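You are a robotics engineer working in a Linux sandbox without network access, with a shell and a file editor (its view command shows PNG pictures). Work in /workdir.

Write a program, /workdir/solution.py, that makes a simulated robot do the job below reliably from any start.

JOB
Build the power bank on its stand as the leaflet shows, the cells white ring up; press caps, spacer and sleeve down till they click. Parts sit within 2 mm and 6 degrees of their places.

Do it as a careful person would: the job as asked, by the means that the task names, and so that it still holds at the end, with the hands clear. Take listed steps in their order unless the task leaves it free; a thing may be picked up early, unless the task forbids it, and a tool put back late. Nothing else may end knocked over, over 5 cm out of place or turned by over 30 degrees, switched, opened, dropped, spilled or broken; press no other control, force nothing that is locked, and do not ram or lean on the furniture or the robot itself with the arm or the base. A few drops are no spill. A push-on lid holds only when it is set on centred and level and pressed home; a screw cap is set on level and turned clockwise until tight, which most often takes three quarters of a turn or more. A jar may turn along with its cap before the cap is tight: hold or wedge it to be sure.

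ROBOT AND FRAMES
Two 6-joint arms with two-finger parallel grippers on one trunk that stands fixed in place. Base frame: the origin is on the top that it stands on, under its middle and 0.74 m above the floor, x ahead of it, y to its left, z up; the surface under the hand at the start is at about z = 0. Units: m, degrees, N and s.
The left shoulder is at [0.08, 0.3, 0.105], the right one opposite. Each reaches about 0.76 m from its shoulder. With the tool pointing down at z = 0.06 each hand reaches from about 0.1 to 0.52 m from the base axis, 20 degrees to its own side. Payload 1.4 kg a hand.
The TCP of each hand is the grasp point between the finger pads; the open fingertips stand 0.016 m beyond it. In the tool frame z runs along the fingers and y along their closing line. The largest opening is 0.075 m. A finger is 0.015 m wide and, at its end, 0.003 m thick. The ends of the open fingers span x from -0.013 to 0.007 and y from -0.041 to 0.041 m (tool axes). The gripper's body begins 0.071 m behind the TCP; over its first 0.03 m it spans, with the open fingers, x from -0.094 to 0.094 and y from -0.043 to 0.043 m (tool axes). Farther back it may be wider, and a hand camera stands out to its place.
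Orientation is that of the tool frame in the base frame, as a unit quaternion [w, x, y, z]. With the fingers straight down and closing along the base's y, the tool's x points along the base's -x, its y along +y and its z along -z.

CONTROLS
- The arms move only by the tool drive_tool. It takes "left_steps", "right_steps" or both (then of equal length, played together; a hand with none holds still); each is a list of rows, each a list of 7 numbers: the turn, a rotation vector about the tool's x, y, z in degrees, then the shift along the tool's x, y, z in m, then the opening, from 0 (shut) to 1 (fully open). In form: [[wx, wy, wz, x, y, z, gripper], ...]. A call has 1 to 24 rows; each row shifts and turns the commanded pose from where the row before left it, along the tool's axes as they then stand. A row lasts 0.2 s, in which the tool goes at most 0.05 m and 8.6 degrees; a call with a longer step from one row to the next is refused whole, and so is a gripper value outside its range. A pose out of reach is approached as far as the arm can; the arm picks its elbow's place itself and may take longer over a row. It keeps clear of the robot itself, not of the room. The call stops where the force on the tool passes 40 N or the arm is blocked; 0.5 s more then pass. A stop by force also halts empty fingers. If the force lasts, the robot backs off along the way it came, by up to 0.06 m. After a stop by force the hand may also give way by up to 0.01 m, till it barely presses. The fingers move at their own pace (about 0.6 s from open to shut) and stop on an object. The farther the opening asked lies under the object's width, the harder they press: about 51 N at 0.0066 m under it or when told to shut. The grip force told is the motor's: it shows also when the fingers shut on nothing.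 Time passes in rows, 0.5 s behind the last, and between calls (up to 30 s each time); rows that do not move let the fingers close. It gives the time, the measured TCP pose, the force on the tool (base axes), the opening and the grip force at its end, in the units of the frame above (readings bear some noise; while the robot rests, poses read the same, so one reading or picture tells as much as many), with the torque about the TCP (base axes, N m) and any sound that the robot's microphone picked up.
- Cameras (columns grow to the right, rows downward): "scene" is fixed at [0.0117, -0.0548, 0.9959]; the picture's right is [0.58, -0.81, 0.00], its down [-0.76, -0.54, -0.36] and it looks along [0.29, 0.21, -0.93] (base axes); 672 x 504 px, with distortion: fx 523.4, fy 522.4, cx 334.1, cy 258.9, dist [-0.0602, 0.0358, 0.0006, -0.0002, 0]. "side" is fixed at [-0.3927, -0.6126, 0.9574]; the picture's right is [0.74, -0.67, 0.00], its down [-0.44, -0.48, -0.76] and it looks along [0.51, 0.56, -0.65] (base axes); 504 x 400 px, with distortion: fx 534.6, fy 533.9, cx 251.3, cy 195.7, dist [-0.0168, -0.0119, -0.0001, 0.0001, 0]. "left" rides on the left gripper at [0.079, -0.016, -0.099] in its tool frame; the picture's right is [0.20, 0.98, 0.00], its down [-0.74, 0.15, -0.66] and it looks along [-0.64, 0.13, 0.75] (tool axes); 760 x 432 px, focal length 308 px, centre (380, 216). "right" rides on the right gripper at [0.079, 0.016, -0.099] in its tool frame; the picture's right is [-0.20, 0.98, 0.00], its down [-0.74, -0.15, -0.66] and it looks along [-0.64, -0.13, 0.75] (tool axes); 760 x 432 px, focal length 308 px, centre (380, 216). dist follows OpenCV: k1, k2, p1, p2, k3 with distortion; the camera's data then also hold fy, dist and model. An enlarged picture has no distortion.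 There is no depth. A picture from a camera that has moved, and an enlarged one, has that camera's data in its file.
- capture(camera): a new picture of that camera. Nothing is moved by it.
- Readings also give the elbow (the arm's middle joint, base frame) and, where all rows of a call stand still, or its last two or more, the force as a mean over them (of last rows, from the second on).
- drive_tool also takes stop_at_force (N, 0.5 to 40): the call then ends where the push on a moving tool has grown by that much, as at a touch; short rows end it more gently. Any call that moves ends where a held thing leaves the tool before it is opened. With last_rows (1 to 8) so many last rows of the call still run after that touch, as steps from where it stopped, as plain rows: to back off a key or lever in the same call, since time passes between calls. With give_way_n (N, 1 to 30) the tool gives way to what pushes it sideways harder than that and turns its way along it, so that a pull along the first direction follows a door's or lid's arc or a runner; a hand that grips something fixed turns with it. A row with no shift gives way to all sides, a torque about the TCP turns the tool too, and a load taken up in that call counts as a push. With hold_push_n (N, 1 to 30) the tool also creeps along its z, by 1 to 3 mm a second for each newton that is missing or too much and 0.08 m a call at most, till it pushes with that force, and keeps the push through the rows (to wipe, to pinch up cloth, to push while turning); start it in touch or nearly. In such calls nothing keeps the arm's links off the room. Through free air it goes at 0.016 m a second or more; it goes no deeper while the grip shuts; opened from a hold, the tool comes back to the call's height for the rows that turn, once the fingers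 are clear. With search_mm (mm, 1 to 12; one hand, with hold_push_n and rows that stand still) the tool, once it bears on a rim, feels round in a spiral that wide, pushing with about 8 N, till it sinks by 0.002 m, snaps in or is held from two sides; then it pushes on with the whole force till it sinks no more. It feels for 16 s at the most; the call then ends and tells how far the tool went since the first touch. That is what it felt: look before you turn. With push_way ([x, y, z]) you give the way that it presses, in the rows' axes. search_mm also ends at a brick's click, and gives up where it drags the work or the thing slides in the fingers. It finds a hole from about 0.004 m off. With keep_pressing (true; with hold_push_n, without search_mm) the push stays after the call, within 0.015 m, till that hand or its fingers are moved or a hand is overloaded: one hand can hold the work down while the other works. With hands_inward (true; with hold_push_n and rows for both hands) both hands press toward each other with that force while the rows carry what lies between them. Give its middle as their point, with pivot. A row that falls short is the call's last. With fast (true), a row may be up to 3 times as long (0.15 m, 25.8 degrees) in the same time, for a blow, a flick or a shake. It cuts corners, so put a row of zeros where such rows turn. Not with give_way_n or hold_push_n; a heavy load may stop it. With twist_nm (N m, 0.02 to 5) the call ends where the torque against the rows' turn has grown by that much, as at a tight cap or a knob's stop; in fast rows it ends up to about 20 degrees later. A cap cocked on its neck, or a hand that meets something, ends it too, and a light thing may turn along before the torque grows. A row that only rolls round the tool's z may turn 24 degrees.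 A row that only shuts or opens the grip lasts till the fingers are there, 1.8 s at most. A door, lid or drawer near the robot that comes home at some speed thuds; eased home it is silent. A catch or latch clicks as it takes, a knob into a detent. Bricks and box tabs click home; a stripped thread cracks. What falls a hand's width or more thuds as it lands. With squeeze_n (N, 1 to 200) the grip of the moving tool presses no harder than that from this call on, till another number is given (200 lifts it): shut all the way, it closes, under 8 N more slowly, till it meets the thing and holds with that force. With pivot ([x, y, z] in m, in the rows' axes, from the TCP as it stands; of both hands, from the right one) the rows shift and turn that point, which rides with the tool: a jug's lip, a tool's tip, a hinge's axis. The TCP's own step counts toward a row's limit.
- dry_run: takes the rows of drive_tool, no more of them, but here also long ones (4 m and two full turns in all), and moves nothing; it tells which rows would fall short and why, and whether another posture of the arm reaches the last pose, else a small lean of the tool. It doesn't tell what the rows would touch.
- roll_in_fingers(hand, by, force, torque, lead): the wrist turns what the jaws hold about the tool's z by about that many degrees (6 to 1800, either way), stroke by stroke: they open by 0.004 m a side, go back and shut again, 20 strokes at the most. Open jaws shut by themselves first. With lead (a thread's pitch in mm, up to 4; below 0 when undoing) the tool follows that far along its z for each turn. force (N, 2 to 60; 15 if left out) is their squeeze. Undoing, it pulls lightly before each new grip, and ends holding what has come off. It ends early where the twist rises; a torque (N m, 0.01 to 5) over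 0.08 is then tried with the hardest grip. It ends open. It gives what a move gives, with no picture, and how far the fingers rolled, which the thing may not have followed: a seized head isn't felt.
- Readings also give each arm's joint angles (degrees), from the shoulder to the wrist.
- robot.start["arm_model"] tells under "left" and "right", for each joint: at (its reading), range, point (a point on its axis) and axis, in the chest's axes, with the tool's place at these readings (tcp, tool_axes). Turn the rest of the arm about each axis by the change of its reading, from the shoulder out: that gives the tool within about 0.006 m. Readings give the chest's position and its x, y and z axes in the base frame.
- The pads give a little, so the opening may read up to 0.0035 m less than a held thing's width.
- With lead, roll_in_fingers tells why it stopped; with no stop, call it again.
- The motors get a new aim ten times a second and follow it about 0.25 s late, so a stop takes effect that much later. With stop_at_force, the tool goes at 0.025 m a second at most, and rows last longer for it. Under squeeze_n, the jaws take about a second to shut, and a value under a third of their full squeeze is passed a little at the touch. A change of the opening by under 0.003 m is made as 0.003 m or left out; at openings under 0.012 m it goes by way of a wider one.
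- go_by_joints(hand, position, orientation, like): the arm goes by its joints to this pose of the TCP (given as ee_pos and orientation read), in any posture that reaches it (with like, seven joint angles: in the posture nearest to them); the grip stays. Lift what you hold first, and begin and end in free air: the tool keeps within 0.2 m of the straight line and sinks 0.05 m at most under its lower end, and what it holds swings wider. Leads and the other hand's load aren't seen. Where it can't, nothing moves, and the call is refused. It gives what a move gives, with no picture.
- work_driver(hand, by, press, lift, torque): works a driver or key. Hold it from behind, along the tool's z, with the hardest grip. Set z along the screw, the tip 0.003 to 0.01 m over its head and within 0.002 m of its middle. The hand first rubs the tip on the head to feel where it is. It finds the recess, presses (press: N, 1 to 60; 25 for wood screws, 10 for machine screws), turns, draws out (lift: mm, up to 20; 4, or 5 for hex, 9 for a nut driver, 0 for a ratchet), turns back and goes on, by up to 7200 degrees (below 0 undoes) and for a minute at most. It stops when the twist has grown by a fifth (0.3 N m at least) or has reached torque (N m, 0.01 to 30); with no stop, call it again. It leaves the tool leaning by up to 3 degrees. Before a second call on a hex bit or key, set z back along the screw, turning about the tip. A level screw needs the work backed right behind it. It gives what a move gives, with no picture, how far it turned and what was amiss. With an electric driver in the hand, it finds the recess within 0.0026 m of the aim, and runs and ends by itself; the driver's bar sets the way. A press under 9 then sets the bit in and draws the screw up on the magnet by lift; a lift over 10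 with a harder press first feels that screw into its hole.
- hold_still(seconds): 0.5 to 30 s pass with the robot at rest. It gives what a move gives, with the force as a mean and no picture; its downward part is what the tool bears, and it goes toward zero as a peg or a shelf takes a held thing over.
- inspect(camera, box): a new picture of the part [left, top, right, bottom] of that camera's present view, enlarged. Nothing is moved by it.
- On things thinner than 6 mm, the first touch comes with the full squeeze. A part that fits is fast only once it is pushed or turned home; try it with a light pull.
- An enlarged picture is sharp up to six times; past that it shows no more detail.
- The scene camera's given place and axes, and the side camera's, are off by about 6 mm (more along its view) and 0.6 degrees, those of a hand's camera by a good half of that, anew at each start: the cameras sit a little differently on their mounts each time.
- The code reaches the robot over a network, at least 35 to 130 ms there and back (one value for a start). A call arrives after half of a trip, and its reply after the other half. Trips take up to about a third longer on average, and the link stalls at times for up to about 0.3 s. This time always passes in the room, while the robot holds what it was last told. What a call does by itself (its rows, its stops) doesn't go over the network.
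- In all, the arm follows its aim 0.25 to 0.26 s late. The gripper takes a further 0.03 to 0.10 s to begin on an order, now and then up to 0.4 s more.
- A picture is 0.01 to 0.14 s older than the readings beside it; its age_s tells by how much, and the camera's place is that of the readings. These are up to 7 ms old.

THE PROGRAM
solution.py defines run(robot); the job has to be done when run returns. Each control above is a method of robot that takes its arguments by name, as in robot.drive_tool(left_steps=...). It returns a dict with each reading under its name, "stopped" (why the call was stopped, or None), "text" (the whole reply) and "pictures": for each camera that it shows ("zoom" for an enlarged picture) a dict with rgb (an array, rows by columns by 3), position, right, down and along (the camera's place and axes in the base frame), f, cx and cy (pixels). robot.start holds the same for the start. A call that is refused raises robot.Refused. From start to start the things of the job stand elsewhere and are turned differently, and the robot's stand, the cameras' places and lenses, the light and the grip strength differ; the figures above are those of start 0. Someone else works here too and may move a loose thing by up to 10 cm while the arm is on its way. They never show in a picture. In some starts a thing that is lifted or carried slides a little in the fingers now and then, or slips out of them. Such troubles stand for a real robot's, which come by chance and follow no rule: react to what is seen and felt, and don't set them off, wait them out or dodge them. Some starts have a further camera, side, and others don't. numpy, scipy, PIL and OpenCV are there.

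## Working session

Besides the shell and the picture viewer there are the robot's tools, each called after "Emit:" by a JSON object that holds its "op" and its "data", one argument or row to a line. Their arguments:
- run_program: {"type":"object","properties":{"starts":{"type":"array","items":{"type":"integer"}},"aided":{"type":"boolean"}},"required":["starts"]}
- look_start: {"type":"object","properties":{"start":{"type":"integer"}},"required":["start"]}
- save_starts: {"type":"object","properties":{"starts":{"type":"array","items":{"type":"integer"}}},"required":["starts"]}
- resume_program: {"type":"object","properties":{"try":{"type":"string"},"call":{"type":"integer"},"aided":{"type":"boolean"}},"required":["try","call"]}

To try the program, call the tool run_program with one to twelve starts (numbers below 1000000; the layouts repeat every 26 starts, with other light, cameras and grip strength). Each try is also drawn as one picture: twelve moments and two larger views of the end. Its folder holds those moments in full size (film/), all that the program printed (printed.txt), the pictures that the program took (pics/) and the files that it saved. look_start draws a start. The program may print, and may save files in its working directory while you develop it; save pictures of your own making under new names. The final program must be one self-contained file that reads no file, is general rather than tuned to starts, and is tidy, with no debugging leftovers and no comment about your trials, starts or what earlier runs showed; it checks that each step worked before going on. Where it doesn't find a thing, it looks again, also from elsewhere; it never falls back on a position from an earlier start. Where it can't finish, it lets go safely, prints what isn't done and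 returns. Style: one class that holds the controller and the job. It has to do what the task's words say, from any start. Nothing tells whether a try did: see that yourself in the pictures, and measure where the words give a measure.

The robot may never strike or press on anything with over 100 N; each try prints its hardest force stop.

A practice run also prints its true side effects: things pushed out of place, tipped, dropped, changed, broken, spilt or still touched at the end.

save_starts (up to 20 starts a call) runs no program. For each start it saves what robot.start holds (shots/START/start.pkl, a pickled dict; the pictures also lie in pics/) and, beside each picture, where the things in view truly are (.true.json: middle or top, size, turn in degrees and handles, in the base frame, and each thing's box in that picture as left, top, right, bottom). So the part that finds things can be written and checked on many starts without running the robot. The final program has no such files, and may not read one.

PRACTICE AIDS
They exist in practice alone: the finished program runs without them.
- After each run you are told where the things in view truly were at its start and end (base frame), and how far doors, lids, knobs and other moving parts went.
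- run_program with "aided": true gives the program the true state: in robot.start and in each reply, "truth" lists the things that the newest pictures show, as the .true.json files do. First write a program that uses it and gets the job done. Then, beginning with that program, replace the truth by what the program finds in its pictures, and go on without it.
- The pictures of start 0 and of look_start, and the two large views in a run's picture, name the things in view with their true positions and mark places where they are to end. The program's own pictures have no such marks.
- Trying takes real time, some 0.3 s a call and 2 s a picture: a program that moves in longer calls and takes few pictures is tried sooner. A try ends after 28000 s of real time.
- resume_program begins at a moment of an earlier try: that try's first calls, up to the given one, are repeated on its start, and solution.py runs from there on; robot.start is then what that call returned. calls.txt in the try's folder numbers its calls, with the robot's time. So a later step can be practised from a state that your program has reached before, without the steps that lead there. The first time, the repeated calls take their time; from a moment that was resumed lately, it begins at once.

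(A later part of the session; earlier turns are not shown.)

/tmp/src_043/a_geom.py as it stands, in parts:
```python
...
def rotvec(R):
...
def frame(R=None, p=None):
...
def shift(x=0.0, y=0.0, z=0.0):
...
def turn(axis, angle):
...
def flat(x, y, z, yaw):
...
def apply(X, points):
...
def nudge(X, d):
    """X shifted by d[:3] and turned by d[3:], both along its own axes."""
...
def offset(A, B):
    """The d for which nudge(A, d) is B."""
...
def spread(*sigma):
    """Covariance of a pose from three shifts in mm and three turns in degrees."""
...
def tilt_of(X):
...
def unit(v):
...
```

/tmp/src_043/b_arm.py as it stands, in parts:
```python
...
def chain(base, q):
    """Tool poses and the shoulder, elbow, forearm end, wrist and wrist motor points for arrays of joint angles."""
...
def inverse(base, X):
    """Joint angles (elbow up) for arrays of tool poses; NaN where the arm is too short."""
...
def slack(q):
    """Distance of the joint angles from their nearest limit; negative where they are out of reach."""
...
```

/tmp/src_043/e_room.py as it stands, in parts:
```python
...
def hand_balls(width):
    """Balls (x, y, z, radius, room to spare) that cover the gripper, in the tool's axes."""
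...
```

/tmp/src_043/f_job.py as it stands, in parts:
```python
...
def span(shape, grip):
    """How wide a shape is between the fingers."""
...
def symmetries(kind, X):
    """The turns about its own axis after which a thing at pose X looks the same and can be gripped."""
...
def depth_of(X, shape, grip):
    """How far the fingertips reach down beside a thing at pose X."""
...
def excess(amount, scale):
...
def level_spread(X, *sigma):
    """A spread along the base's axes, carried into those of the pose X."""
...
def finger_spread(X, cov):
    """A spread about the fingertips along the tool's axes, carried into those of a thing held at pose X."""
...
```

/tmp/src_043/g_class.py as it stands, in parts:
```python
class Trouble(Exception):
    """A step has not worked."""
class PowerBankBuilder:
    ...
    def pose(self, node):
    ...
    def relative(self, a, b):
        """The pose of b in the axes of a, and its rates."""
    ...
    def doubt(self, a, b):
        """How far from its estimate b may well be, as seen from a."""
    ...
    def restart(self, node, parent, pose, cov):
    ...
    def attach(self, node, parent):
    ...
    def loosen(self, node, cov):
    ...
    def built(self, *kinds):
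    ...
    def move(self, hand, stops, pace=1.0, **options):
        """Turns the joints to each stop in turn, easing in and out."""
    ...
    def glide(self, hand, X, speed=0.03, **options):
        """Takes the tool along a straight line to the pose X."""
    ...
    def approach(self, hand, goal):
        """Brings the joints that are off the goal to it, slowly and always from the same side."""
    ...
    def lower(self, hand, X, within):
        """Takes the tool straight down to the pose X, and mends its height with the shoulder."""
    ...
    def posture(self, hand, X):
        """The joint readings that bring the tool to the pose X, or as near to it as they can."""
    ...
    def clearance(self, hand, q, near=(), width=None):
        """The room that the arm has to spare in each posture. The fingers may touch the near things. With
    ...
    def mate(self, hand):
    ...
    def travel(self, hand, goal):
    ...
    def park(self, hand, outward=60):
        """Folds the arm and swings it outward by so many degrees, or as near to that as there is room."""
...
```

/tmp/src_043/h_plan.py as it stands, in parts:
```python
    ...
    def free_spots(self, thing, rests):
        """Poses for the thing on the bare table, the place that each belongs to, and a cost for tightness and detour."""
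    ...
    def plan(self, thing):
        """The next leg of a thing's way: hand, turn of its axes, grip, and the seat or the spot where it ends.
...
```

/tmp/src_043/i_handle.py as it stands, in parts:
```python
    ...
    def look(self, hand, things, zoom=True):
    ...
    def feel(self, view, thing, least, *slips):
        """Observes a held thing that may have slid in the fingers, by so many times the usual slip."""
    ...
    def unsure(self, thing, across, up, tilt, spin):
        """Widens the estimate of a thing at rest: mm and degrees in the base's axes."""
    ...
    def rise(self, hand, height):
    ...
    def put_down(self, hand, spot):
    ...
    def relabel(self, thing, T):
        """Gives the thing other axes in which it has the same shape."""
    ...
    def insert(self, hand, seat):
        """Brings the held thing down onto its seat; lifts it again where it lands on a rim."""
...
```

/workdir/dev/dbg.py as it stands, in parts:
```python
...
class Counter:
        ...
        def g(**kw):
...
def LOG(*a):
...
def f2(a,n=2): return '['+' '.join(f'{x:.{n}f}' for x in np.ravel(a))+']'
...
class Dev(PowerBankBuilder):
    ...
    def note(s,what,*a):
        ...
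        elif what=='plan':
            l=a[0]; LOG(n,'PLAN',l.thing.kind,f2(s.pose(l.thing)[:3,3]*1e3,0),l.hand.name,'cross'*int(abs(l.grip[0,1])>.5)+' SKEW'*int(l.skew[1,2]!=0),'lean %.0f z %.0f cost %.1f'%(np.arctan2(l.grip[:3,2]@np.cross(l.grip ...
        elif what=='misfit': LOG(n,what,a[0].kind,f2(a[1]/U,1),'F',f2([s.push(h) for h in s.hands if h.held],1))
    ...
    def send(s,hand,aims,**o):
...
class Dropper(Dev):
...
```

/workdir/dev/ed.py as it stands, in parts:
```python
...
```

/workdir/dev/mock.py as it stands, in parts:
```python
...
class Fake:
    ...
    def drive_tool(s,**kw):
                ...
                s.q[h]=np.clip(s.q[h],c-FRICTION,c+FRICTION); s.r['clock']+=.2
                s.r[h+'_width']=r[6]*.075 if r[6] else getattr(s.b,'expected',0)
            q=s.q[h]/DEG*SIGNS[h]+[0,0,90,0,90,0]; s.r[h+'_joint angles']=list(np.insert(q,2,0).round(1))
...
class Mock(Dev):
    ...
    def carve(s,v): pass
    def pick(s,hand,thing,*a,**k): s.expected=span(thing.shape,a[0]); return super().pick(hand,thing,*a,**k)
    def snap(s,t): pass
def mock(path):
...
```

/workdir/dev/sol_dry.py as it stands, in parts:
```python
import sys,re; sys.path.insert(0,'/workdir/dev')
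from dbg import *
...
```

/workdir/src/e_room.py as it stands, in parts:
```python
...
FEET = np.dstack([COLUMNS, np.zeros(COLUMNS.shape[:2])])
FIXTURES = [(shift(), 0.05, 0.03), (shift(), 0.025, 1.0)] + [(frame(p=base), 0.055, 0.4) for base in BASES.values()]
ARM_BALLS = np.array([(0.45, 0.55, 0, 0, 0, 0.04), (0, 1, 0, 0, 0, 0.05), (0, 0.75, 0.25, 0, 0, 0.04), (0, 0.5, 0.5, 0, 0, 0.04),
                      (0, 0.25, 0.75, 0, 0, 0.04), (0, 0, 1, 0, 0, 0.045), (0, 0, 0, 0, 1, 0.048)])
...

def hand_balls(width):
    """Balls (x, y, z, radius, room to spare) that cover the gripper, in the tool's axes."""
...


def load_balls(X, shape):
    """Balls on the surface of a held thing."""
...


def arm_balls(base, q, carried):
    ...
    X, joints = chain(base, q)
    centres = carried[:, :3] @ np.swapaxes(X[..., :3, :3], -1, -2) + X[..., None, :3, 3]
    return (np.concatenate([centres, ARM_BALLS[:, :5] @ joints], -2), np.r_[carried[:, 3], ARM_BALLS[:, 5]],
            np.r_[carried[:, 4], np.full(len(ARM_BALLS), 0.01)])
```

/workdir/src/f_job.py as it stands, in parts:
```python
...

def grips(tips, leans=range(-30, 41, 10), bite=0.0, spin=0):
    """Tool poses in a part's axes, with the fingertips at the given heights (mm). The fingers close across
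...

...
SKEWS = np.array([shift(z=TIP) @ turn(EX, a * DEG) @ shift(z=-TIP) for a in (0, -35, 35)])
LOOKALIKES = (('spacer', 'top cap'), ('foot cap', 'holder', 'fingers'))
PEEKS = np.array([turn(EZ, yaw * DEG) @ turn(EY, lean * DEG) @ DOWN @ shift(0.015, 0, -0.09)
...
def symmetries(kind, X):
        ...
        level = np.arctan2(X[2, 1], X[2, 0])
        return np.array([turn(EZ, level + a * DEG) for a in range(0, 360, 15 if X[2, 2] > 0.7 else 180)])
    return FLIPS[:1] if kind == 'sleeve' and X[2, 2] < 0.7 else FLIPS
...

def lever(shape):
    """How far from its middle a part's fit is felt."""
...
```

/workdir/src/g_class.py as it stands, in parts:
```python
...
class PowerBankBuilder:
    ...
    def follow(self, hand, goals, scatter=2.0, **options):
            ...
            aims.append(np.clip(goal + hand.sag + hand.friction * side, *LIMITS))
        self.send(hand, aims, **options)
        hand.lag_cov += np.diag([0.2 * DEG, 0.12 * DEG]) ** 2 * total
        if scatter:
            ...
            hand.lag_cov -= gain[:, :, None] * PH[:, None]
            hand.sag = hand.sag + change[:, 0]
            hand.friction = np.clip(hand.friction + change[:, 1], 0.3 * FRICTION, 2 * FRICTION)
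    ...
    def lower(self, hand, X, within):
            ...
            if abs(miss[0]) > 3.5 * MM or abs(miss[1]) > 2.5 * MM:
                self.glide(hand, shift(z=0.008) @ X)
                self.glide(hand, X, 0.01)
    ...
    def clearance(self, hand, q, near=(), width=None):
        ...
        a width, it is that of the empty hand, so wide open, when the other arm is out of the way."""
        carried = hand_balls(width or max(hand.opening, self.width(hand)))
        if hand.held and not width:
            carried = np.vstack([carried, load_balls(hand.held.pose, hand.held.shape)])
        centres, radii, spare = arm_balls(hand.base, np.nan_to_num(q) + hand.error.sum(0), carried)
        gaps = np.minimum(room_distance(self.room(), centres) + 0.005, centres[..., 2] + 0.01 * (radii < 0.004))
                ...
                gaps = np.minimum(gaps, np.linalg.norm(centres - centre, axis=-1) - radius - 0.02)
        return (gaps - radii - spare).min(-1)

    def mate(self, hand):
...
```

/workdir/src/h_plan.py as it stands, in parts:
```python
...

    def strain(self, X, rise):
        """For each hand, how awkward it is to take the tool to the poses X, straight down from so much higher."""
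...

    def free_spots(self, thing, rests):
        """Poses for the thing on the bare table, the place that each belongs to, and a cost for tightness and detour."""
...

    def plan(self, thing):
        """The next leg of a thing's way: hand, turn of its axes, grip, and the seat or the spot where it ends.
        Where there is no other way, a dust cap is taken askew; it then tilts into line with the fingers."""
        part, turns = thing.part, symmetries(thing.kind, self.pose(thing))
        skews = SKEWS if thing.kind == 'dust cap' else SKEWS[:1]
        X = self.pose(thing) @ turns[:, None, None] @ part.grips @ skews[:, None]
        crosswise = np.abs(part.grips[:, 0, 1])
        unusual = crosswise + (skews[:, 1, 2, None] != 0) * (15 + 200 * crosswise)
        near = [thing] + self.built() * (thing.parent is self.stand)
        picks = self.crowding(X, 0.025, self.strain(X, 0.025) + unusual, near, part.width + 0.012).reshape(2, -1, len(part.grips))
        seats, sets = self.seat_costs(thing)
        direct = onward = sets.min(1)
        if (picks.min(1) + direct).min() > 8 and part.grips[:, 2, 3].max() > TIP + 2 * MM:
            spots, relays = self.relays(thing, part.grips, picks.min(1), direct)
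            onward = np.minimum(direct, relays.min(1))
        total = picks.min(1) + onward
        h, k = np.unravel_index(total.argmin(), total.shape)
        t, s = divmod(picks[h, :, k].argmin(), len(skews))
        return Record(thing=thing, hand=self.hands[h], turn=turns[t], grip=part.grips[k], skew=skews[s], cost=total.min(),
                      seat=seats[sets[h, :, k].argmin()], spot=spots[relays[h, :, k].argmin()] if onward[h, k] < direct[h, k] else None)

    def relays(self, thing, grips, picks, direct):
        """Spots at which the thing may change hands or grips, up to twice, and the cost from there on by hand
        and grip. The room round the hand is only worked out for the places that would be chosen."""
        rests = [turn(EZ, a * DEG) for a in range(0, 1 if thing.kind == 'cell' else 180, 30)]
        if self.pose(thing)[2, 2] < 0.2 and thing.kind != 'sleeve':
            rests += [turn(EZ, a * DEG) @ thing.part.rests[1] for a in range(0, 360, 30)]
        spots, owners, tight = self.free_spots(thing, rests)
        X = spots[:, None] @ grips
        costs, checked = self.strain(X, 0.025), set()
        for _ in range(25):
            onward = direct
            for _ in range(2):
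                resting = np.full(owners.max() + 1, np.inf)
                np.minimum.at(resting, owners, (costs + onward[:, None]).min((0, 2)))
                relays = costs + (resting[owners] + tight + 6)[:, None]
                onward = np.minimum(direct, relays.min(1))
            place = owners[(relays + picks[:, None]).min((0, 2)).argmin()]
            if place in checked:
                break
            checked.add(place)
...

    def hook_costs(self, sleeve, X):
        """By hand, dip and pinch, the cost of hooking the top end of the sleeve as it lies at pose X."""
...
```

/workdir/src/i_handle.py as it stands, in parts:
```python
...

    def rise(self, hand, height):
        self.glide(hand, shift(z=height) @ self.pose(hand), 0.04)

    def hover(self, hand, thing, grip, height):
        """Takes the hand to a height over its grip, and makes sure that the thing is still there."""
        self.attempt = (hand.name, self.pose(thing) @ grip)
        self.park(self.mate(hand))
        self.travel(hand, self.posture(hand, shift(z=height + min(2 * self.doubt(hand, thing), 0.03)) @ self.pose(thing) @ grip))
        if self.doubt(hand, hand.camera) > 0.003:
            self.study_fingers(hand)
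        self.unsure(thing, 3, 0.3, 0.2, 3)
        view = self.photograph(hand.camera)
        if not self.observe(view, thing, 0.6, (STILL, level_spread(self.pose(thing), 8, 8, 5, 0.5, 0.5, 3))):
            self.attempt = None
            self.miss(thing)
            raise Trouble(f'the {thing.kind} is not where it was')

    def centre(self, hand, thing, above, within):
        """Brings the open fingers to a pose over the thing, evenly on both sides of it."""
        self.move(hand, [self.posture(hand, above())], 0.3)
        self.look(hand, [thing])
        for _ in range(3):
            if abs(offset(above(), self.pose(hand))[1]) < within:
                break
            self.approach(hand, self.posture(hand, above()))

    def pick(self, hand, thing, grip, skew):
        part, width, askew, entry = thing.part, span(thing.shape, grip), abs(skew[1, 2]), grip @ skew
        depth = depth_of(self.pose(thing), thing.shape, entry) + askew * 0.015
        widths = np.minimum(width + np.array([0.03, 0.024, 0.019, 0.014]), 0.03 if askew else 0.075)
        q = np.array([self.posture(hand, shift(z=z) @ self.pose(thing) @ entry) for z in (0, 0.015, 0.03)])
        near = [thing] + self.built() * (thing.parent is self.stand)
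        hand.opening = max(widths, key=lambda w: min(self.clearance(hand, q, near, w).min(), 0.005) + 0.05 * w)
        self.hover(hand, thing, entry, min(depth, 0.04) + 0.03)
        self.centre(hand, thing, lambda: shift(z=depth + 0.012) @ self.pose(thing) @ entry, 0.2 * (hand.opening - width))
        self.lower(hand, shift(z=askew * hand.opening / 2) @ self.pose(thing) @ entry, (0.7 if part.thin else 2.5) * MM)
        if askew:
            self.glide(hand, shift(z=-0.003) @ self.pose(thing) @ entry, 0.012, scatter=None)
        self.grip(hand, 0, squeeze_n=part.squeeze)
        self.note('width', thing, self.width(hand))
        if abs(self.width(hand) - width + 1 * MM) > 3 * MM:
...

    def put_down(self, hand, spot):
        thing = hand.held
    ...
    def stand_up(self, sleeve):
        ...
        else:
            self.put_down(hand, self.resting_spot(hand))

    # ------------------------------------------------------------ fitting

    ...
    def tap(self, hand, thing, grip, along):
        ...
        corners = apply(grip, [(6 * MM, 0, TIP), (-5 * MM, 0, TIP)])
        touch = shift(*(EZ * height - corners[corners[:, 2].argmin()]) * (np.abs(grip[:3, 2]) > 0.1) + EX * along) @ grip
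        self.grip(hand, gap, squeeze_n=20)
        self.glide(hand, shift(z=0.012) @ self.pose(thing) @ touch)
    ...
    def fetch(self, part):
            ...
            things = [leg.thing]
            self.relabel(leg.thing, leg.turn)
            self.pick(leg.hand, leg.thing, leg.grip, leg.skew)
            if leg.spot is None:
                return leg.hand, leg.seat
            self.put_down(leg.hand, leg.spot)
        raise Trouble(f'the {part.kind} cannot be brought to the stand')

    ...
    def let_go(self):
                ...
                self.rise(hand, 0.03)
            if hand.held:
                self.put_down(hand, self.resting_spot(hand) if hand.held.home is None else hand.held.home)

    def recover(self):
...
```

```bash
cd /workdir; export OMP_NUM_THREADS=1; cat > /tmp/e1.py <<'E'
import sys; sys.path.insert(0,'/workdir/dev')
from ed import *
# ---- room
sub('e','''FIXTURES = [(shift(), 0.05, 0.03), (shift(), 0.025, 1.0)] + [(frame(p=base), 0.055, 0.4) for base in BASES.values()]
''','''FIXTURES = [(shift(), 0.05, 0.03), (shift(), 0.025, 1.0)] + [(frame(p=base), 0.04, 0.15) for base in BASES.values()]
BASE_BOX, SHOULDER_BALL, POLE_CONE = np.array([0.041, 0.116, 0.057]), 0.055, (0.068, 0.36)
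''')
between('e','def hand_balls(width):','def load_balls','''def hand_balls(hand, width):
    """Balls (x, y, z, radius, room to spare) that cover the gripper and the way of its closing fingers, in the tool's axes."""
    finger = np.array([(x, y, z, r, spare) for xs, y, z, r, spare in (
        ((-3, 4), 1.4, 14.5, 1.5, 0), ((-11, -3, 5), 2, 6, 2, 0), ((-18, -7, 4), 3, -3, 3, 0),
        ((-29, -14, 1), 6, -16, 6, 1), ((-45, -24, -3), 11, -32, 11, 3), ((-80, -45, -8), 14, -50, 14, 4)) for x in xs]) * MM
    body = [(x, y, -64, 18, 5) for x in (-77, -44, -11) for y in (-27, 0, 27)]
    body += [(-29, 0, -16, 6, 1), (-45, 0, -32, 11, 3), (-80, 0, -50, 14, 4),
             (79, -16 * np.sign(hand.base[1]), -99, 20, 5), (50, 0, -90, 16, 5), (20, 0, -85, 16, 5),
             (-44, 0, -100, 30, 6), (-44, 0, -135, 30, 6), (-44, 0, -166, 36, 8), (-44, 0, -200, 36, 8)]
    finger[:, 1] += width / 2
    return np.vstack([finger, finger * [1, -1, 1, 1, 1], np.array(body) * MM])


def placed(X, balls):
    """The centres of the balls for arrays of tool poses."""
    return balls[:, :3] @ np.swapaxes(X[..., :3, :3], -1, -2) + X[..., None, :3, 3]


def body_room(hand, q):
    """How far the commanded postures keep the open hand from where the robot stops it for its own body's sake."""
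    balls = hand_balls(hand, 0.075)
    X, joints = chain(hand.base, q)
    p = placed(X, balls)
    gaps = [np.linalg.norm(p - joints[..., :1, :], axis=-1) - SHOULDER_BALL,
            np.hypot(p[..., 0], p[..., 1]) - POLE_CONE[0] + POLE_CONE[1] * p[..., 2]]
    for base in BASES.values():
        over = np.abs(p - base) - BASE_BOX
        gaps.append(np.linalg.norm(np.maximum(over, 0), axis=-1) + np.minimum(over.max(-1), 0))
    return (np.min(gaps, 0) - balls[:, 3]).min(-1)


''')
sub('e','''    centres = carried[:, :3] @ np.swapaxes(X[..., :3, :3], -1, -2) + X[..., None, :3, 3]
    return (np.concatenate([centres, ARM_BALLS[:, :5] @ joints], -2), np.r_[carried[:, 3], ARM_BALLS[:, 5]],
''','''    return (np.concatenate([placed(X, carried), ARM_BALLS[:, :5] @ joints], -2), np.r_[carried[:, 3], ARM_BALLS[:, 5]],
''')
# ---- job
between('f','def grips(','LOOKALIKES','''def grips(width, tips, along=(0,), leans=range(-30, 41, 10), bite=0.0, spin=0, roll=0, cost=0):
    """Grips on a part that rests rolled about its length: how wide it is there, the fingertips' heights and
    their places along it (mm). The fingers close across the part turned by spin, and lean about a point that
    is a bite behind their tips (degrees)."""
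    return [Record(pose=flat(x * MM, 0, (z + max(bite, 4 * abs(np.sin(lean * DEG)))) * MM, spin * DEG)
                   @ turn(EY, -lean * DEG) @ DOWN @ shift(z=bite * MM - TIP),
                   width=width * MM, roll=roll, cost=cost + abs(x) / 10)
            for z in tips for x in along for lean in leans]


def part(kind, seats=(), lead=0, sink=0, fitting=(), carrying=(), turning=(), squeeze=0, guides=(), press=None,
         waits=0.0, tumbles=(), twins=(0, 180)):
    """A part's data, lengths in mm. Seats: x and z on the stand. Lead: how high over its seat it first meets
    its place. Sink: how far it then goes in by the shoulder alone. Its grips serve for fitting it, only for
    carrying it, or only for turning it over between the hands. Guides: the parts that show its place.
    Press: 'held', or the height and the gap at which the fingertips press it home. Waits: the height at which
    it is laid out. Tumbles: the turns after which it also lies still."""
    shape, holds = MODELS[kind], [*fitting, *carrying, *turning]
    return Record(kind=kind, seats=[shift(x * MM, 0, z * MM) for x, z in seats], lead=lead * MM, sink=sink * MM,
                  grips=np.array([inv(resting(kind, EX, hold.roll)) @ hold.pose for hold in holds]),
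                  widths=np.array([hold.width for hold in holds]), costs=np.array([hold.cost for hold in holds]),
                  fitting=slice(len(fitting)), upright=slice(len(fitting) + len(carrying)), squeeze=squeeze,
                  guides=guides, press=press, waits=shift(z=waits * MM), thin=shape.high[2] < 0.02,
                  rests=[np.eye(4)] + [resting(kind, *tumble) for tumble in tumbles],
                  twins=[shift(*shape.middle) @ turn(EX, a * DEG) @ shift(*-shape.middle) for a in twins])


def overturned(width, tips, thickness, along=(0, -32, 32)):
    """The grips on a long part that lies upside down or on its side."""
    return grips(width, [tips], along, roll=180) + grips(thickness, [width - 12], along[:1], roll=90, cost=2)


ALONG = (0, -32, 32)
PARTS = {p.kind: p for p in (
    part('stand', twins=[0]),
    part('holder', twins=[0]),
    part('foot cap', [(0, 14)], 4.5, 1.5, grips(29.4, [2.6], ALONG), [], overturned(29.4, 3, 9.8),
         20, ('stand',), (5, 0), waits=13),
    part('plate', [(0, 19)], 7.5, 1, grips(21.4, [-0.6], ALONG), [], overturned(21.4, 0, 3), 15, ('stand',), waits=13),
    part('spacer', [(0, 21)], 6, 4, grips(22.2, [10]), grips(22.2, [10], ALONG[1:]),
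         grips(22.2, [10], ALONG, roll=180) + grips(22, [10], (-10.5, 10.5), roll=90),
         30, ('stand',), 'held', twins=(0, 90, 180, 270)),
    part('cell', [(x, 22) for x in ROW], 21, 6, grips(18.4, [50], leans=range(-100, 101, 10), bite=6), [],
         grips(18.4, [50], leans=range(-105, 106, 15), bite=6, roll=180),
         25, ('spacer', 'stand', 'cell'), tumbles=[(EY, 90)]),
    part('bridge', [(0, 79.5)], 7.5, 6, grips(25.4, [3.5], ALONG), [], overturned(25.4, 3, 10.3),
         25, ('spacer', 'stand', 'cell'), waits=2.5),
    part('board', [(0, 89.8)], 4.7, 2, grips(18.5, [-1], ALONG) + grips(6.6, [3.5], PORTS, cost=2), [],
         overturned(18.5, 5, 2.5), 15, ('bridge', 'stand'), waits=13),
    part('sleeve', [(0, 19)], 71, 6, grips(29.4, [60, 46, 32]), grips(29.4, [60], ALONG[1:]), [],
         30, ('bridge', 'stand', 'board'), 'held', tumbles=[(EX, 90)]),
    part('top cap', [(0, 101.5)], 4, 2, grips(29.4, [3.8], ALONG), [], overturned(29.4, 1, 7),
         20, ('sleeve', 'stand'), (7, 14)),
    part('dust cap', [(x, 103.5) for x in PORTS], 5, 3, grips(12, [5]),
         grips(20, [4], leans=range(-60, 61, 10), spin=90, cost=1), grips(6, [4.6], roll=180),
         15, ('top cap', 'sleeve'), (9, 0), tumbles=[(EX, 59), (EX, 90), (EX, 180)]))}

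# Where there is no room for a straight grip, the fingers come askew, and the part gives way as they close.
SKEWS = np.array([shift(z=TIP) @ turn(axis, a * DEG) @ shift(z=-TIP)
                  for axis, angles in ((EX, (0, -15, 15, -30, 30)), (EZ, (-18, 18))) for a in angles])
SKEW_COSTS = np.array([0, 5, 5, 10, 10, 6, 6])
MEETINGS = np.array([flat(x, y, 0.19, yaw * DEG) @ turn(EY, -lean * DEG) @ DOWN @ turn(EZ, roll * DEG)
                     for x in (0.23, 0.29) for y in (-0.05, 0.05) for yaw in range(-90, 91, 30)
                     for lean in (40, 65, 90) for roll in range(-90, 91, 30)])
PASSING = 30
''')
sub('f','''15 if X[2, 2] > 0.7 else 180''','''15 if abs(X[2, 2]) > 0.7 else 180''')
sub('f','''def lever(shape):''','''def upward(X):
    """The steepest way along which the fingers of a tool at pose X can be drawn off what lies between them."""
    return unit(EZ - X[:3, 1] * X[2, 1])


def tip_height(X, width):
    """The height of the lower fingertip, for arrays of tool poses."""
    return X[..., 2, 3] + TIP * X[..., 2, 2] - np.abs(X[..., 2, 1]) * width / 2 - np.abs(X[..., 2, 0]) * 4 * MM


def lever(shape):''')
# ---- motion
sub('g','''        carried = hand_balls(width or max(hand.opening, self.width(hand)))''','''        q, carried = np.nan_to_num(q), hand_balls(hand, width or max(hand.opening, self.width(hand)))''')
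sub('g','''np.nan_to_num(q) + hand.error.sum(0), carried)''','''q + hand.error.sum(0), carried)''')
sub('g','''        return (gaps - radii - spare).min(-1)
''','''        return np.minimum((gaps - radii - spare).min(-1), body_room(hand, q + hand.sag) - 0.004)
''')
sub('g','''        self.send(hand, aims, **options)
        hand.lag_cov +=''','''        trail = np.array([hand.aim] + aims)
        try:
            self.send(hand, aims, **options)
            if scatter and np.abs(goals[-1] - hand.read).max() > 5 * DEG:
                raise Trouble(f'the {hand.name} arm is blocked')
        except Trouble:
            if 'left the tool' not in self.reading['text']:
                self.send(hand, trail[np.abs(trail - hand.read).sum(1).argmin()::-1])
            raise
        hand.lag_cov +=''')
sub('g','''hand.sag = hand.sag + change[:, 0]''','''hand.sag = np.clip(hand.sag + change[:, 0], -3.5 * DEG, 3.5 * DEG)''')
sub('g','''self.glide(hand, shift(z=0.008) @ X)''','''self.glide(hand, frame(p=0.008 * upward(X)) @ X)''')
# ---- planning
between('h','    def strain(','    def free_spots','''    def joint_costs(self, hand, X, rise):
        """How near to its limits the arm comes as it takes the tool to the poses X, straight down from so much higher."""
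        q = np.array([inverse(hand.base, shift(z=z) @ X) for z in {0, rise}]) - hand.error.sum(0)
        room, elbow = slack(q).min(0), np.nan_to_num(q[..., 2]).min(0)
        costs = 50 * (room < 2.5 * DEG) + excess(9 * DEG - room, 4 * DEG) + excess(-35 * DEG - elbow, 10 * DEG)
        for Y in (Y for name, Y in self.failures if name == hand.name):
            costs += 6 * np.exp(-np.sum(((X - Y) / [0.3, 0.3, 0.3, 0.03]) ** 2, (-1, -2)))
        return costs

    def strain(self, X, rise):
        """For each hand, how awkward it is to work at the poses X."""
        lowest = (X[..., 2, :3] @ HAND_CORNERS.T).min(-1) + X[..., 2, 3]
        shared = (np.arccos(np.clip(-X[..., 2, 2], -1, 1)) / (22 * DEG)) ** 2 + excess(0.012 - lowest, 0.002)
        radii = [np.linalg.norm(X[..., :2, 3] - hand.base[:2], axis=-1) for hand in self.hands]
        return np.array([shared + self.joint_costs(hand, X, rise) + excess(0.17 - radius, 0.04) + excess(radius - 0.33, 0.12)
                         for hand, radius in zip(self.hands, radii)])

    def crowding(self, X, rise, costs, near, widths):
        """The costs of the tool poses X, raised for the lack of room round the hand when it is so wide open."""
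        limit = min(150, costs.min() + 50)
        for hand, cost in zip(self.hands, costs):
            usable = cost < limit
            for width in np.unique(np.broadcast_to(widths, cost.shape)[usable]):
                these = usable & (widths == width)
                q = np.stack([inverse(hand.base, shift(z=z) @ X[these]) for z in {0, rise}]) - hand.error.sum(0)
                room = self.clearance(hand, q, near, width).min(0)
                cost[these] += excess(0.004 - room, 0.004) + excess(-room, 0.002)
            cost[~usable] += 300
        return costs

    def seat_costs(self, thing):
        """The free seats, both ways round, and their costs by hand and grip. A row fills toward the camera."""
        part = thing.part
        filled = np.array([t.seat[0, 3] for t in self.built(part.kind)])
        free = np.array([seat for seat in part.seats if seat[0, 3] not in filled])
        seats = (free[:, None] @ FLIPS).reshape(-1, 4, 4)
        X = self.pose(self.stand) @ seats[:, None] @ part.grips[part.fitting]
        costs = np.full((2, len(seats), len(part.grips)), np.inf)
        costs[..., part.fitting] = self.crowding(X, part.lead, self.strain(X, part.lead + 0.012),
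                                                 self.built() + [thing], part.widths[part.fitting])
        for k, seat in enumerate(seats):
            ahead = -seat[0, 0] * (filled - seat[0, 3]) > 0
            behind = -seat[0, 0] * (free[:, 0, 3] - seat[0, 3]) < 0
            costs[:, k] += (3 * ahead.any() + behind.sum()) * (part.kind == 'cell')
        return seats, costs

''')
between('h','    def plan(','    def hook_costs','''    def plan(self, thing):
        """How to pick a thing up, all that follows counted in: hand, turn of its axes, grip, the skew of the
        fingers, and the seat if it can go straight there."""
        part, turns = thing.part, symmetries(thing.kind, self.pose(thing))
        seats, sets = self.seat_costs(thing)
        direct = sets.min(1)
        near = [thing] + self.built() * (thing.parent is self.stand)
        for skews in (SKEWS[:1], SKEWS[:1] if thing.kind == 'cell' else SKEWS):
            X = self.pose(thing) @ turns[:, None, None] @ part.grips @ skews[:, None]
            unusual = part.costs + SKEW_COSTS[:len(skews), None] + excess(-MM - tip_height(X, part.widths), MM)
            picks = self.crowding(X, 0.025, self.strain(X, 0.025) + unusual, near, part.widths + 0.012)
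            straight = picks[:, :, 0] + direct[:, None]
            if straight.min() < 9:
                break
        onward = np.full_like(direct, PASSING + direct.min())
        if straight.min() > 9:
            upright = part.upright
            relays = self.relays(thing, part.grips[upright], picks.min((1, 2))[:, upright], direct[:, upright])[1]
            onward[:, upright] = np.minimum(onward[:, upright], relays.min(1))
        total = picks + onward[:, None, None]
        total[:, :, 0] = np.minimum(total[:, :, 0], straight)
        h, t, s, k = np.unravel_index(total.argmin(), total.shape)
        return Record(thing=thing, hand=self.hands[h], turn=turns[t], grip=part.grips[k], width=part.widths[k], skew=skews[s],
                      cost=total.min(), seat=seats[sets[h, :, k].argmin()] if straight.min() == total.min() else None)

    def relays(self, thing, grips, picks, direct):
        """Spots at which the thing may change hands or grips, up to twice, and the cost from there on by hand
        and grip. The room round the hand is only worked out for the places that would be chosen."""
        rests = [turn(EZ, a * DEG) for a in range(0, 1 if thing.kind == 'cell' else 180, 30)]
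        if self.pose(thing)[2, 2] < 0.7 and thing.kind in ('cell', 'dust cap'):
            rests += [turn(EZ, a * DEG) @ thing.part.rests[1] for a in range(0, 360, 30)]
        spots, owners, tight = self.free_spots(thing, rests)
        X = spots[:, None] @ grips
        costs, checked = self.strain(X, 0.025), set()
        for _ in range(25):
            onward = direct
            for _ in range(2):
                resting = np.full(owners.max() + 1, np.inf)
                np.minimum.at(resting, owners, (costs + onward[:, None]).min((0, 2)))
                relays = costs + (resting[owners] + tight + 6)[:, None]
                onward = np.minimum(direct, relays.min(1))
            place = owners[(relays + picks[:, None]).min((0, 2)).argmin()]
            if place in checked:
                break
            checked.add(place)
            here = owners == place
            costs[:, here] = self.crowding(X[here], 0.025, costs[:, here], [thing], thing.part.widths.max() + 0.014)
        return spots, relays

    def resting_spot(self, hand):
        """Where to stand the held thing so that it can be fetched again, and the cost of that detour."""
        thing, upright, h = hand.held, hand.held.part.upright, int(hand is self.hands[1])
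        grips = np.vstack([thing.part.grips[upright], [inv(thing.pose)]])
        picks, direct = np.full((2, 2, len(grips)), np.inf)
        picks[h, -1], direct[:, :-1] = 0, self.seat_costs(thing)[1].min(1)[:, upright]
        spots, relays = self.relays(thing, grips, picks, direct)
        return spots[relays[h, :, -1].argmin()], relays[h, :, -1].min() - direct.min()

    def meeting(self, giver):
        """The giver's pose in the air at which the other hand can take the held thing from above, and that hand's grip and width."""
        thing, part, taker = giver.held, giver.held.part, self.mate(giver)
        turns = symmetries(thing.kind, np.eye(4))
        grips = (turns[:, None] @ part.grips[part.fitting] @ shift(z=0.1 * thing.shape.high[0])).reshape(-1, 4, 4)
        widths = np.tile(part.widths[part.fitting], len(turns))
        theirs, costs = hand_balls(giver, self.width(giver)), []
        for grip, width in zip(grips, widths):
            ours = np.vstack([hand_balls(taker, width + wider) for wider in (0, 0.012, 0.024)])
            apart = np.linalg.norm(placed(thing.pose @ grip, ours)[:, None] - theirs[:, :3], axis=-1)
            gap = (apart - ours[:, 3:].sum(1)[:, None] - theirs[:, 3:].sum(1)).min()
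            costs.append(excess(0.008 - gap, 0.003) + excess(np.arccos(np.clip(-grip[2, 2], -1, 1)), 15 * DEG))
        chosen = np.argsort(costs)[:40]
        X = MEETINGS[:, None] @ thing.pose @ grips[chosen]
        costs = np.take(costs, chosen) + self.joint_costs(giver, MEETINGS, 0)[:, None] + np.maximum(
            self.joint_costs(taker, X, 0), self.joint_costs(taker, X @ shift(z=-0.07), 0))
        best = np.unravel_index(np.argsort(costs, None)[:200], costs.shape)
        for hand, poses in ((giver, MEETINGS[best[0]]), (taker, X[best])):
            q = inverse(hand.base, poses) - hand.error.sum(0)
            costs[best] += excess(0.03 - self.clearance(hand, q, width=0.075), 0.01) + np.sum(np.nan_to_num(q) ** 2, 1)
        m, k = (index[costs[best].argmin()] for index in best)
        self.note('meeting', MEETINGS[m][:3, 3], costs[m, k] / 1000, grips[chosen[k]][:3, 3])
        if costs[m, k] > 60:
            raise Trouble(f'the {thing.kind} cannot change hands')
        return MEETINGS[m], grips[chosen[k]], widths[chosen[k]]

''')
# ---- handling
between('i','    def rise(','    def put_down','''    def rise(self, hand, height):
        X = self.pose(hand)
        self.glide(hand, frame(p=height * (EZ if hand.held else upward(X))) @ X, 0.04)

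    def hover(self, hand, thing, grip, height):
        """Takes the hand to a height over its grip, and makes sure that the thing is still there."""
        self.attempt = (hand.name, X := self.pose(thing) @ grip)
        self.park(self.mate(hand))
        self.travel(hand, self.posture(hand, frame(p=upward(X) * (height + min(2 * self.doubt(hand, thing), 0.03))) @ X))
        if self.doubt(hand, hand.camera) > 0.003:
            self.study_fingers(hand)
        self.unsure(thing, 3, 0.3, 0.2, 3)
        view = self.photograph(hand.camera)
        if not self.observe(view, thing, 0.6, (STILL, level_spread(self.pose(thing), 8, 8, 5, 0.5, 0.5, 3))):
            self.attempt = None
            self.miss(thing)
            raise Trouble(f'the {thing.kind} is not where it was')

    def centre(self, hand, thing, above, within):
        """Brings the open fingers to a pose over the thing, evenly on both sides of it."""
        self.move(hand, [self.posture(hand, above())], 0.3)
        self.look(hand, [thing])
        for _ in range(3):
            if abs(offset(above(), self.pose(hand))[1]) < within:
                break
            self.approach(hand, self.posture(hand, above()))

    def close_on(self, hand, thing, width, leeway=0.0):
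        """Shuts the fingers, and tells whether they have met the thing where it is that wide."""
        self.grip(hand, 0, squeeze_n=thing.part.squeeze)
        self.note('width', thing, self.width(hand))
        hand.bite = self.width(hand)
        return -4 * MM < hand.bite - width < 2 * MM + leeway

    def pick(self, leg):
        hand, thing, entry = leg.hand, leg.thing, leg.grip @ leg.skew
        self.relabel(thing, leg.turn)

        def over(height):
            X = self.pose(thing) @ entry
            return frame(p=height * upward(X)) @ X

        askew = np.abs(rotvec(leg.skew[:3, :3]))
        width = leg.width + askew @ [0.01, 0, 0.02]
        depth = depth_of(self.pose(thing), thing.shape, entry) + askew[0] * width / 2
        q = np.array([self.posture(hand, over(height)) for height in (0, 0.015, 0.03)])
        near = [thing] + self.built() * (thing.parent is self.stand)
        hand.opening = max(width + np.array([0.03, 0.024, 0.019, 0.014]),
                           key=lambda w: min(self.clearance(hand, q, near, w).min(), 0.005) + (0.05 - askew[0]) * w)
        self.hover(hand, thing, entry, min(depth, 0.04) + 0.03)
        self.centre(hand, thing, lambda: over(depth + 0.012), 0.2 * (hand.opening - width))
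        grounded = max(1.5 * MM - tip_height(over(0), hand.opening), 0)
        self.lower(hand, over(grounded), (0.7 if thing.part.thin else 2.5) * MM)
        if grounded > 0.5 * MM:
            self.glide(hand, shift(z=-0.003) @ over(0), 0.012, scatter=None)
        if not self.close_on(hand, thing, leg.width, width - leg.width):
            self.grip(hand, max(self.width(hand), width) + 0.012)
            self.rise(hand, depth + 0.02)
            raise Trouble(f'the {thing.kind} was not gripped well')
        halfway = offset(leg.grip, entry) / 2
        X = inv(nudge(leg.grip, halfway + offset(entry, self.relative(thing, hand)[0]) * [1, 0, 1, 0, 1, 0]))
        thing.home = None if thing.parent is self.stand or askew.any() else self.pose(thing)
        self.take(hand, thing, X, spread(1, 0.3, 1, 1, 1.5, 0.5) + np.diag(np.r_[0.005 * askew[[0, 0, 0]], askew / 2] ** 2))
        self.rise(hand, 0.025)

    def take(self, hand, thing, X, cov):
        self.restart(thing, hand, X, finger_spread(X, cov))
        hand.held = thing

    def hand_over(self, giver):
        """Turns the held thing over by passing it to the other hand, and gives that hand."""
        thing, taker = giver.held, self.mate(giver)
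        X, grip, width = self.meeting(giver)
        self.attempt = (giver.name, X)
        self.travel(giver, self.posture(giver, X))
        self.feel(self.photograph(giver.camera, [thing]), thing, 0.68, 0.4, 1.5)
        taker.opening = width + 0.024

        def before(distance):
            return self.pose(thing) @ grip @ shift(z=-distance)

        self.travel(taker, self.posture(taker, before(0.07)))
        for hand in self.hands:
            self.loosen(hand, np.diag(np.r_[OFFSETS / 4, np.zeros(6)] ** 2))
        self.look(taker, [thing], zoom=False)
        self.centre(taker, thing, lambda: before(0.025), 0.002)
        self.glide(taker, before(0), 0.015)
        self.look(taker, [thing])
        for _ in range(4):
            miss = offset(before(0), self.pose(taker))
            self.note('met', miss)
            if np.all(np.abs(miss[:3]) < np.array([3, 3, 1.2]) * MM):
                break
            self.approach(taker, self.posture(taker, before(0)))
        X = inv(nudge(grip, offset(before(0), self.pose(taker)) * [1, 0, 1, 0, 1, 0]))
        if not self.close_on(taker, thing, width):
            self.grip(taker, width + 0.024)
            self.glide(taker, before(0.07))
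            self.park(taker)
            raise Trouble(f'the {thing.kind} was not taken over')
        giver.held, thing.home = None, None
        self.take(taker, thing, X, spread(1.5, 0.5, 1.5, 2, 2, 2))
        self.grip(giver, self.width(giver) + 0.016)
        self.glide(giver, self.pose(giver) @ shift(z=-0.07), 0.04)
        self.park(giver)
        return taker

    def set_aside(self, hand):
        """Stands the held thing on the table, from where it can be fetched with a better grip."""
        self.feel(self.photograph(hand.camera), hand.held, 0.68, 0.4, 1.5)
        spot, cost = self.resting_spot(hand)
        if cost > PASSING and hand.held.kind != 'sleeve':
            hand = self.hand_over(hand)
            spot, _ = self.resting_spot(hand)
        self.park(self.mate(hand))
        self.put_down(hand, spot)

    def release(self, hand, parent, gap=0.007):
        """Opens the fingers and draws them up till they are clear of the thing."""
        thing, hand.held = hand.held, None
        depth = depth_of(self.pose(thing), thing.shape, inv(thing.pose))
        self.attach(thing, parent)
        self.grip(hand, self.width(hand) + gap)
        self.rise(hand, depth + 0.02)
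        return thing

''')
sub('i','''            self.put_down(hand, self.resting_spot(hand))

''','''            self.set_aside(hand)

''')
sub('i','''            self.relabel(leg.thing, leg.turn)
            self.pick(leg.hand, leg.thing, leg.grip, leg.skew)
            if leg.spot is None:
                return leg.hand, leg.seat
            self.put_down(leg.hand, leg.spot)
''','''            self.pick(leg)
            if leg.seat is not None:
                return leg.hand, leg.seat
            self.set_aside(leg.hand)
''')
sub('i','''            if hand.held:
                self.put_down(hand, self.resting_spot(hand) if hand.held.home is None else hand.held.home)
''','''            if hand.held and hand.held.home is None:
                self.set_aside(hand)
            elif hand.held:
                self.put_down(hand, hand.held.home)
''')
sub('i','''        touch = shift(*(EZ * height - corners[corners[:, 2].argmin()]) * (np.abs(grip[:3, 2]) > 0.1) + EX * along) @ grip
''','''        touch = shift(*EZ * height + EX * along - (corners[corners[:, 2].argmin()] if abs(grip[0, 2]) > 0.1 else corners.mean(0))) @ grip
''')
E
python3 /tmp/e1.py; python3 - <<'E'
s=open('/workdir/dev/dbg.py').read()
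a=s.index("            l=a[0]; LOG(n,'PLAN'"); b=s.index("\n",a)
s=s[:a]+"""            l=a[0]; g=s.pose(l.thing)@l.turn@l.grip@l.skew; LOG(n,'PLAN',l.thing.kind,f2(s.pose(l.thing)[:3,3]*1e3,0),'tilt %.0f'%(tilt_of(s.pose(l.thing))/DEG),l.hand.name,'w%.0f'%(l.width*1e3),'skew',f2(rotvec(l.skew[:3,:3])[::2]/DEG,0),'tip',f2(apply(l.grip,EZ*TIP)*1e3,0),'lean %.0f roll %.0f cost %.1f'%(np.arcsin(-g[2,0])/DEG,np.arcsin(g[2,1])/DEG,l.cost),'seat %.0f/%d'%(l.seat[0,3]*1e3,l.seat[0,0]) if l.seat is not None else 'aside')"""+s[b:]
open('/workdir/dev/dbg.py','w').write(s)
s=open('/workdir/dev/mock.py').read()
s=s.replace("    def pick(s,hand,thing,*a,**k): s.expected=span(thing.shape,a[0]); return super().pick(hand,thing,*a,**k)\n","    def close_on(s,hand,thing,w,*a): s.expected=w; return super().close_on(hand,thing,w,*a)\n")
s=s.replace("s.r[h+'_width']=r[6]*.075 if r[6] else getattr(s.b,'expected',0)","s.r[h+'_width']=r[6]*.075 if r[6] else getattr(s.b,'expected',0)")
open('/workdir/dev/mock.py','w').write(s)
E
grep -n "span(\|\.width\b" src/*.py | grep -v "self.width" | cut -c1-170; time python3 dev/mk.py "foot cap" 040_start6 039_start5; grep -E "==|PLAN|TROUB" /tmp/mock.log
```

```text
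src/f_job.py:37:                  widths=np.array([hold.width for hold in holds]), costs=np.array([hold.cost for hold in holds]),
src/i_handle.py:83:        width = leg.width + askew @ [0.01, 0, 0.02]
src/i_handle.py:95:        if not self.close_on(hand, thing, leg.width, width - leg.width):
== 040_start6
0 PLAN foot cap [160 398 13] tilt 0 left w29 skew [0 0] tip [0 0 3] lean -0 roll 0 cost 0.6 seat 0/-1
26 PLAN plate [212 378 13] tilt 0 left w21 skew [0 0] tip [0 0 -1] lean 0 roll 0 cost 0.0 seat 0/-1
45 PLAN spacer [398 136 -0] tilt 0 left w22 skew [0 0] tip [0 0 12] lean 30 roll 0 cost 3.8 seat 0/-1
63 PLAN cell [306 68 0] tilt 0 left w18 skew [0 0] tip [0 0 50] lean 0 roll -0 cost 0.0 seat -42/-1
81 PLAN cell [165 182 0] tilt 0 left w18 skew [0 0] tip [0 0 50] lean 0 roll -0 cost 0.1 seat -21/-1
99 PLAN cell [428 183 0] tilt 0 left w18 skew [0 0] tip [0 0 50] lean 0 roll -0 cost 0.2 seat 0/-1
117 PLAN cell [440 43 0] tilt 0 left w18 skew [0 0] tip [-1 0 50] lean -10 roll 0 cost 2.0 seat 21/-1
135 PLAN cell [405 -213 0] tilt 0 right w18 skew [0 0] tip [1 0 50] lean 10 roll -0 cost 3.8 seat 42/1
155 PLAN bridge [242 293 6] tilt 0 left w25 skew [0 0] tip [0 0 3] lean -0 roll -0 cost 0.0 seat 0/-1
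175 PLAN board [318 338 13] tilt 0 left w18 skew [0 0] tip [0 0 -1] lean -0 roll -0 cost 0.0 seat 0/-1
235 PLAN sleeve [260 -110 0] tilt 0 right w29 skew [0 0] tip [0 0 33] lean 10 roll 0 cost 0.5 seat 0/1
253 PLAN top cap [125 -125 0] tilt 0 right w29 skew [0 0] tip [0 0 4] lean 10 roll 0 cost 0.5 seat 0/1
278 PLAN dust cap [289 10 0] tilt 0 left w12 skew [0 0] tip [0 0 5] lean -0 roll 0 cost 0.1 seat 26/-1
304 PLAN dust cap [136 -65 0] tilt 0 right w12 skew [0 0] tip [0 0 7] lean 30 roll 0 cost 5.5 seat -26/1
== 039_start5
0 PLAN foot cap [225 569 13] tilt 0 left w29 skew [0 0] tip [0 0 3] lean -0 roll -0 cost 0.0 seat 0/1
26 PLAN plate [282 572 13] tilt 0 left w21 skew [0 0] tip [0 0 -1] lean 0 roll -0 cost 0.0 seat 0/1
43 PLAN spacer [156 18 0] tilt 0 left w22 skew [0 0] tip [0 0 10] lean 0 roll 0 cost 0.0 seat 0/1
60 PLAN cell [229 150 0] tilt 0 left w18 skew [0 0] tip [0 0 50] lean 0 roll -0 cost 0.0 seat -42/-1
80 PLAN cell [303 219 0] tilt 0 left w18 skew [0 0] tip [0 0 50] lean 0 roll -0 cost 0.0 seat -21/-1
98 PLAN cell [310 41 0] tilt 0 left w18 skew [0 0] tip [0 0 50] lean 0 roll 0 cost 0.1 seat 0/-1
116 PLAN cell [437 344 -0] tilt 0 left w18 skew [0 0] tip [0 0 50] lean 0 roll -0 cost 0.2 seat 21/-1
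136 PLAN cell [169 199 0] tilt 0 left w18 skew [0 0] tip [0 0 50] lean 0 roll -0 cost 0.3 seat 42/-1
154 PLAN bridge [91 527 3] tilt 0 left w25 skew [0 0] tip [0 0 3] lean 0 roll 0 cost 0.0 seat 0/1
172 PLAN board [394 580 13] tilt 0 left w18 skew [0 0] tip [0 0 -1] lean -0 roll -0 cost 0.8 seat 0/1
209 PLAN sleeve [260 160 0] tilt 0 left w29 skew [0 0] tip [0 0 32] lean 0 roll 0 cost 0.4 seat 0/1
229 PLAN top cap [163 397 0] tilt 0 left w29 skew [0 0] tip [0 0 4] lean -10 roll -0 cost 0.8 seat 0/-1
254 PLAN dust cap [235 378 -0] tilt 0 left w12 skew [0 0] tip [0 0 6] lean -20 roll 0 cost 1.7 seat 26/-1
282 PLAN dust cap [120 268 0] tilt 0 right w12 skew [-30 0] tip [0 0 6] lean 10 roll 29 cost 36.0 aside
302 PLAN dust cap [140 70 0] tilt 0 left w12 skew [0 0] tip [0 0 5] lean 0 roll 0 cost 0.0 seat -26/1
real	0m54.682s
user	0m53.866s
sys	0m0.896s
```

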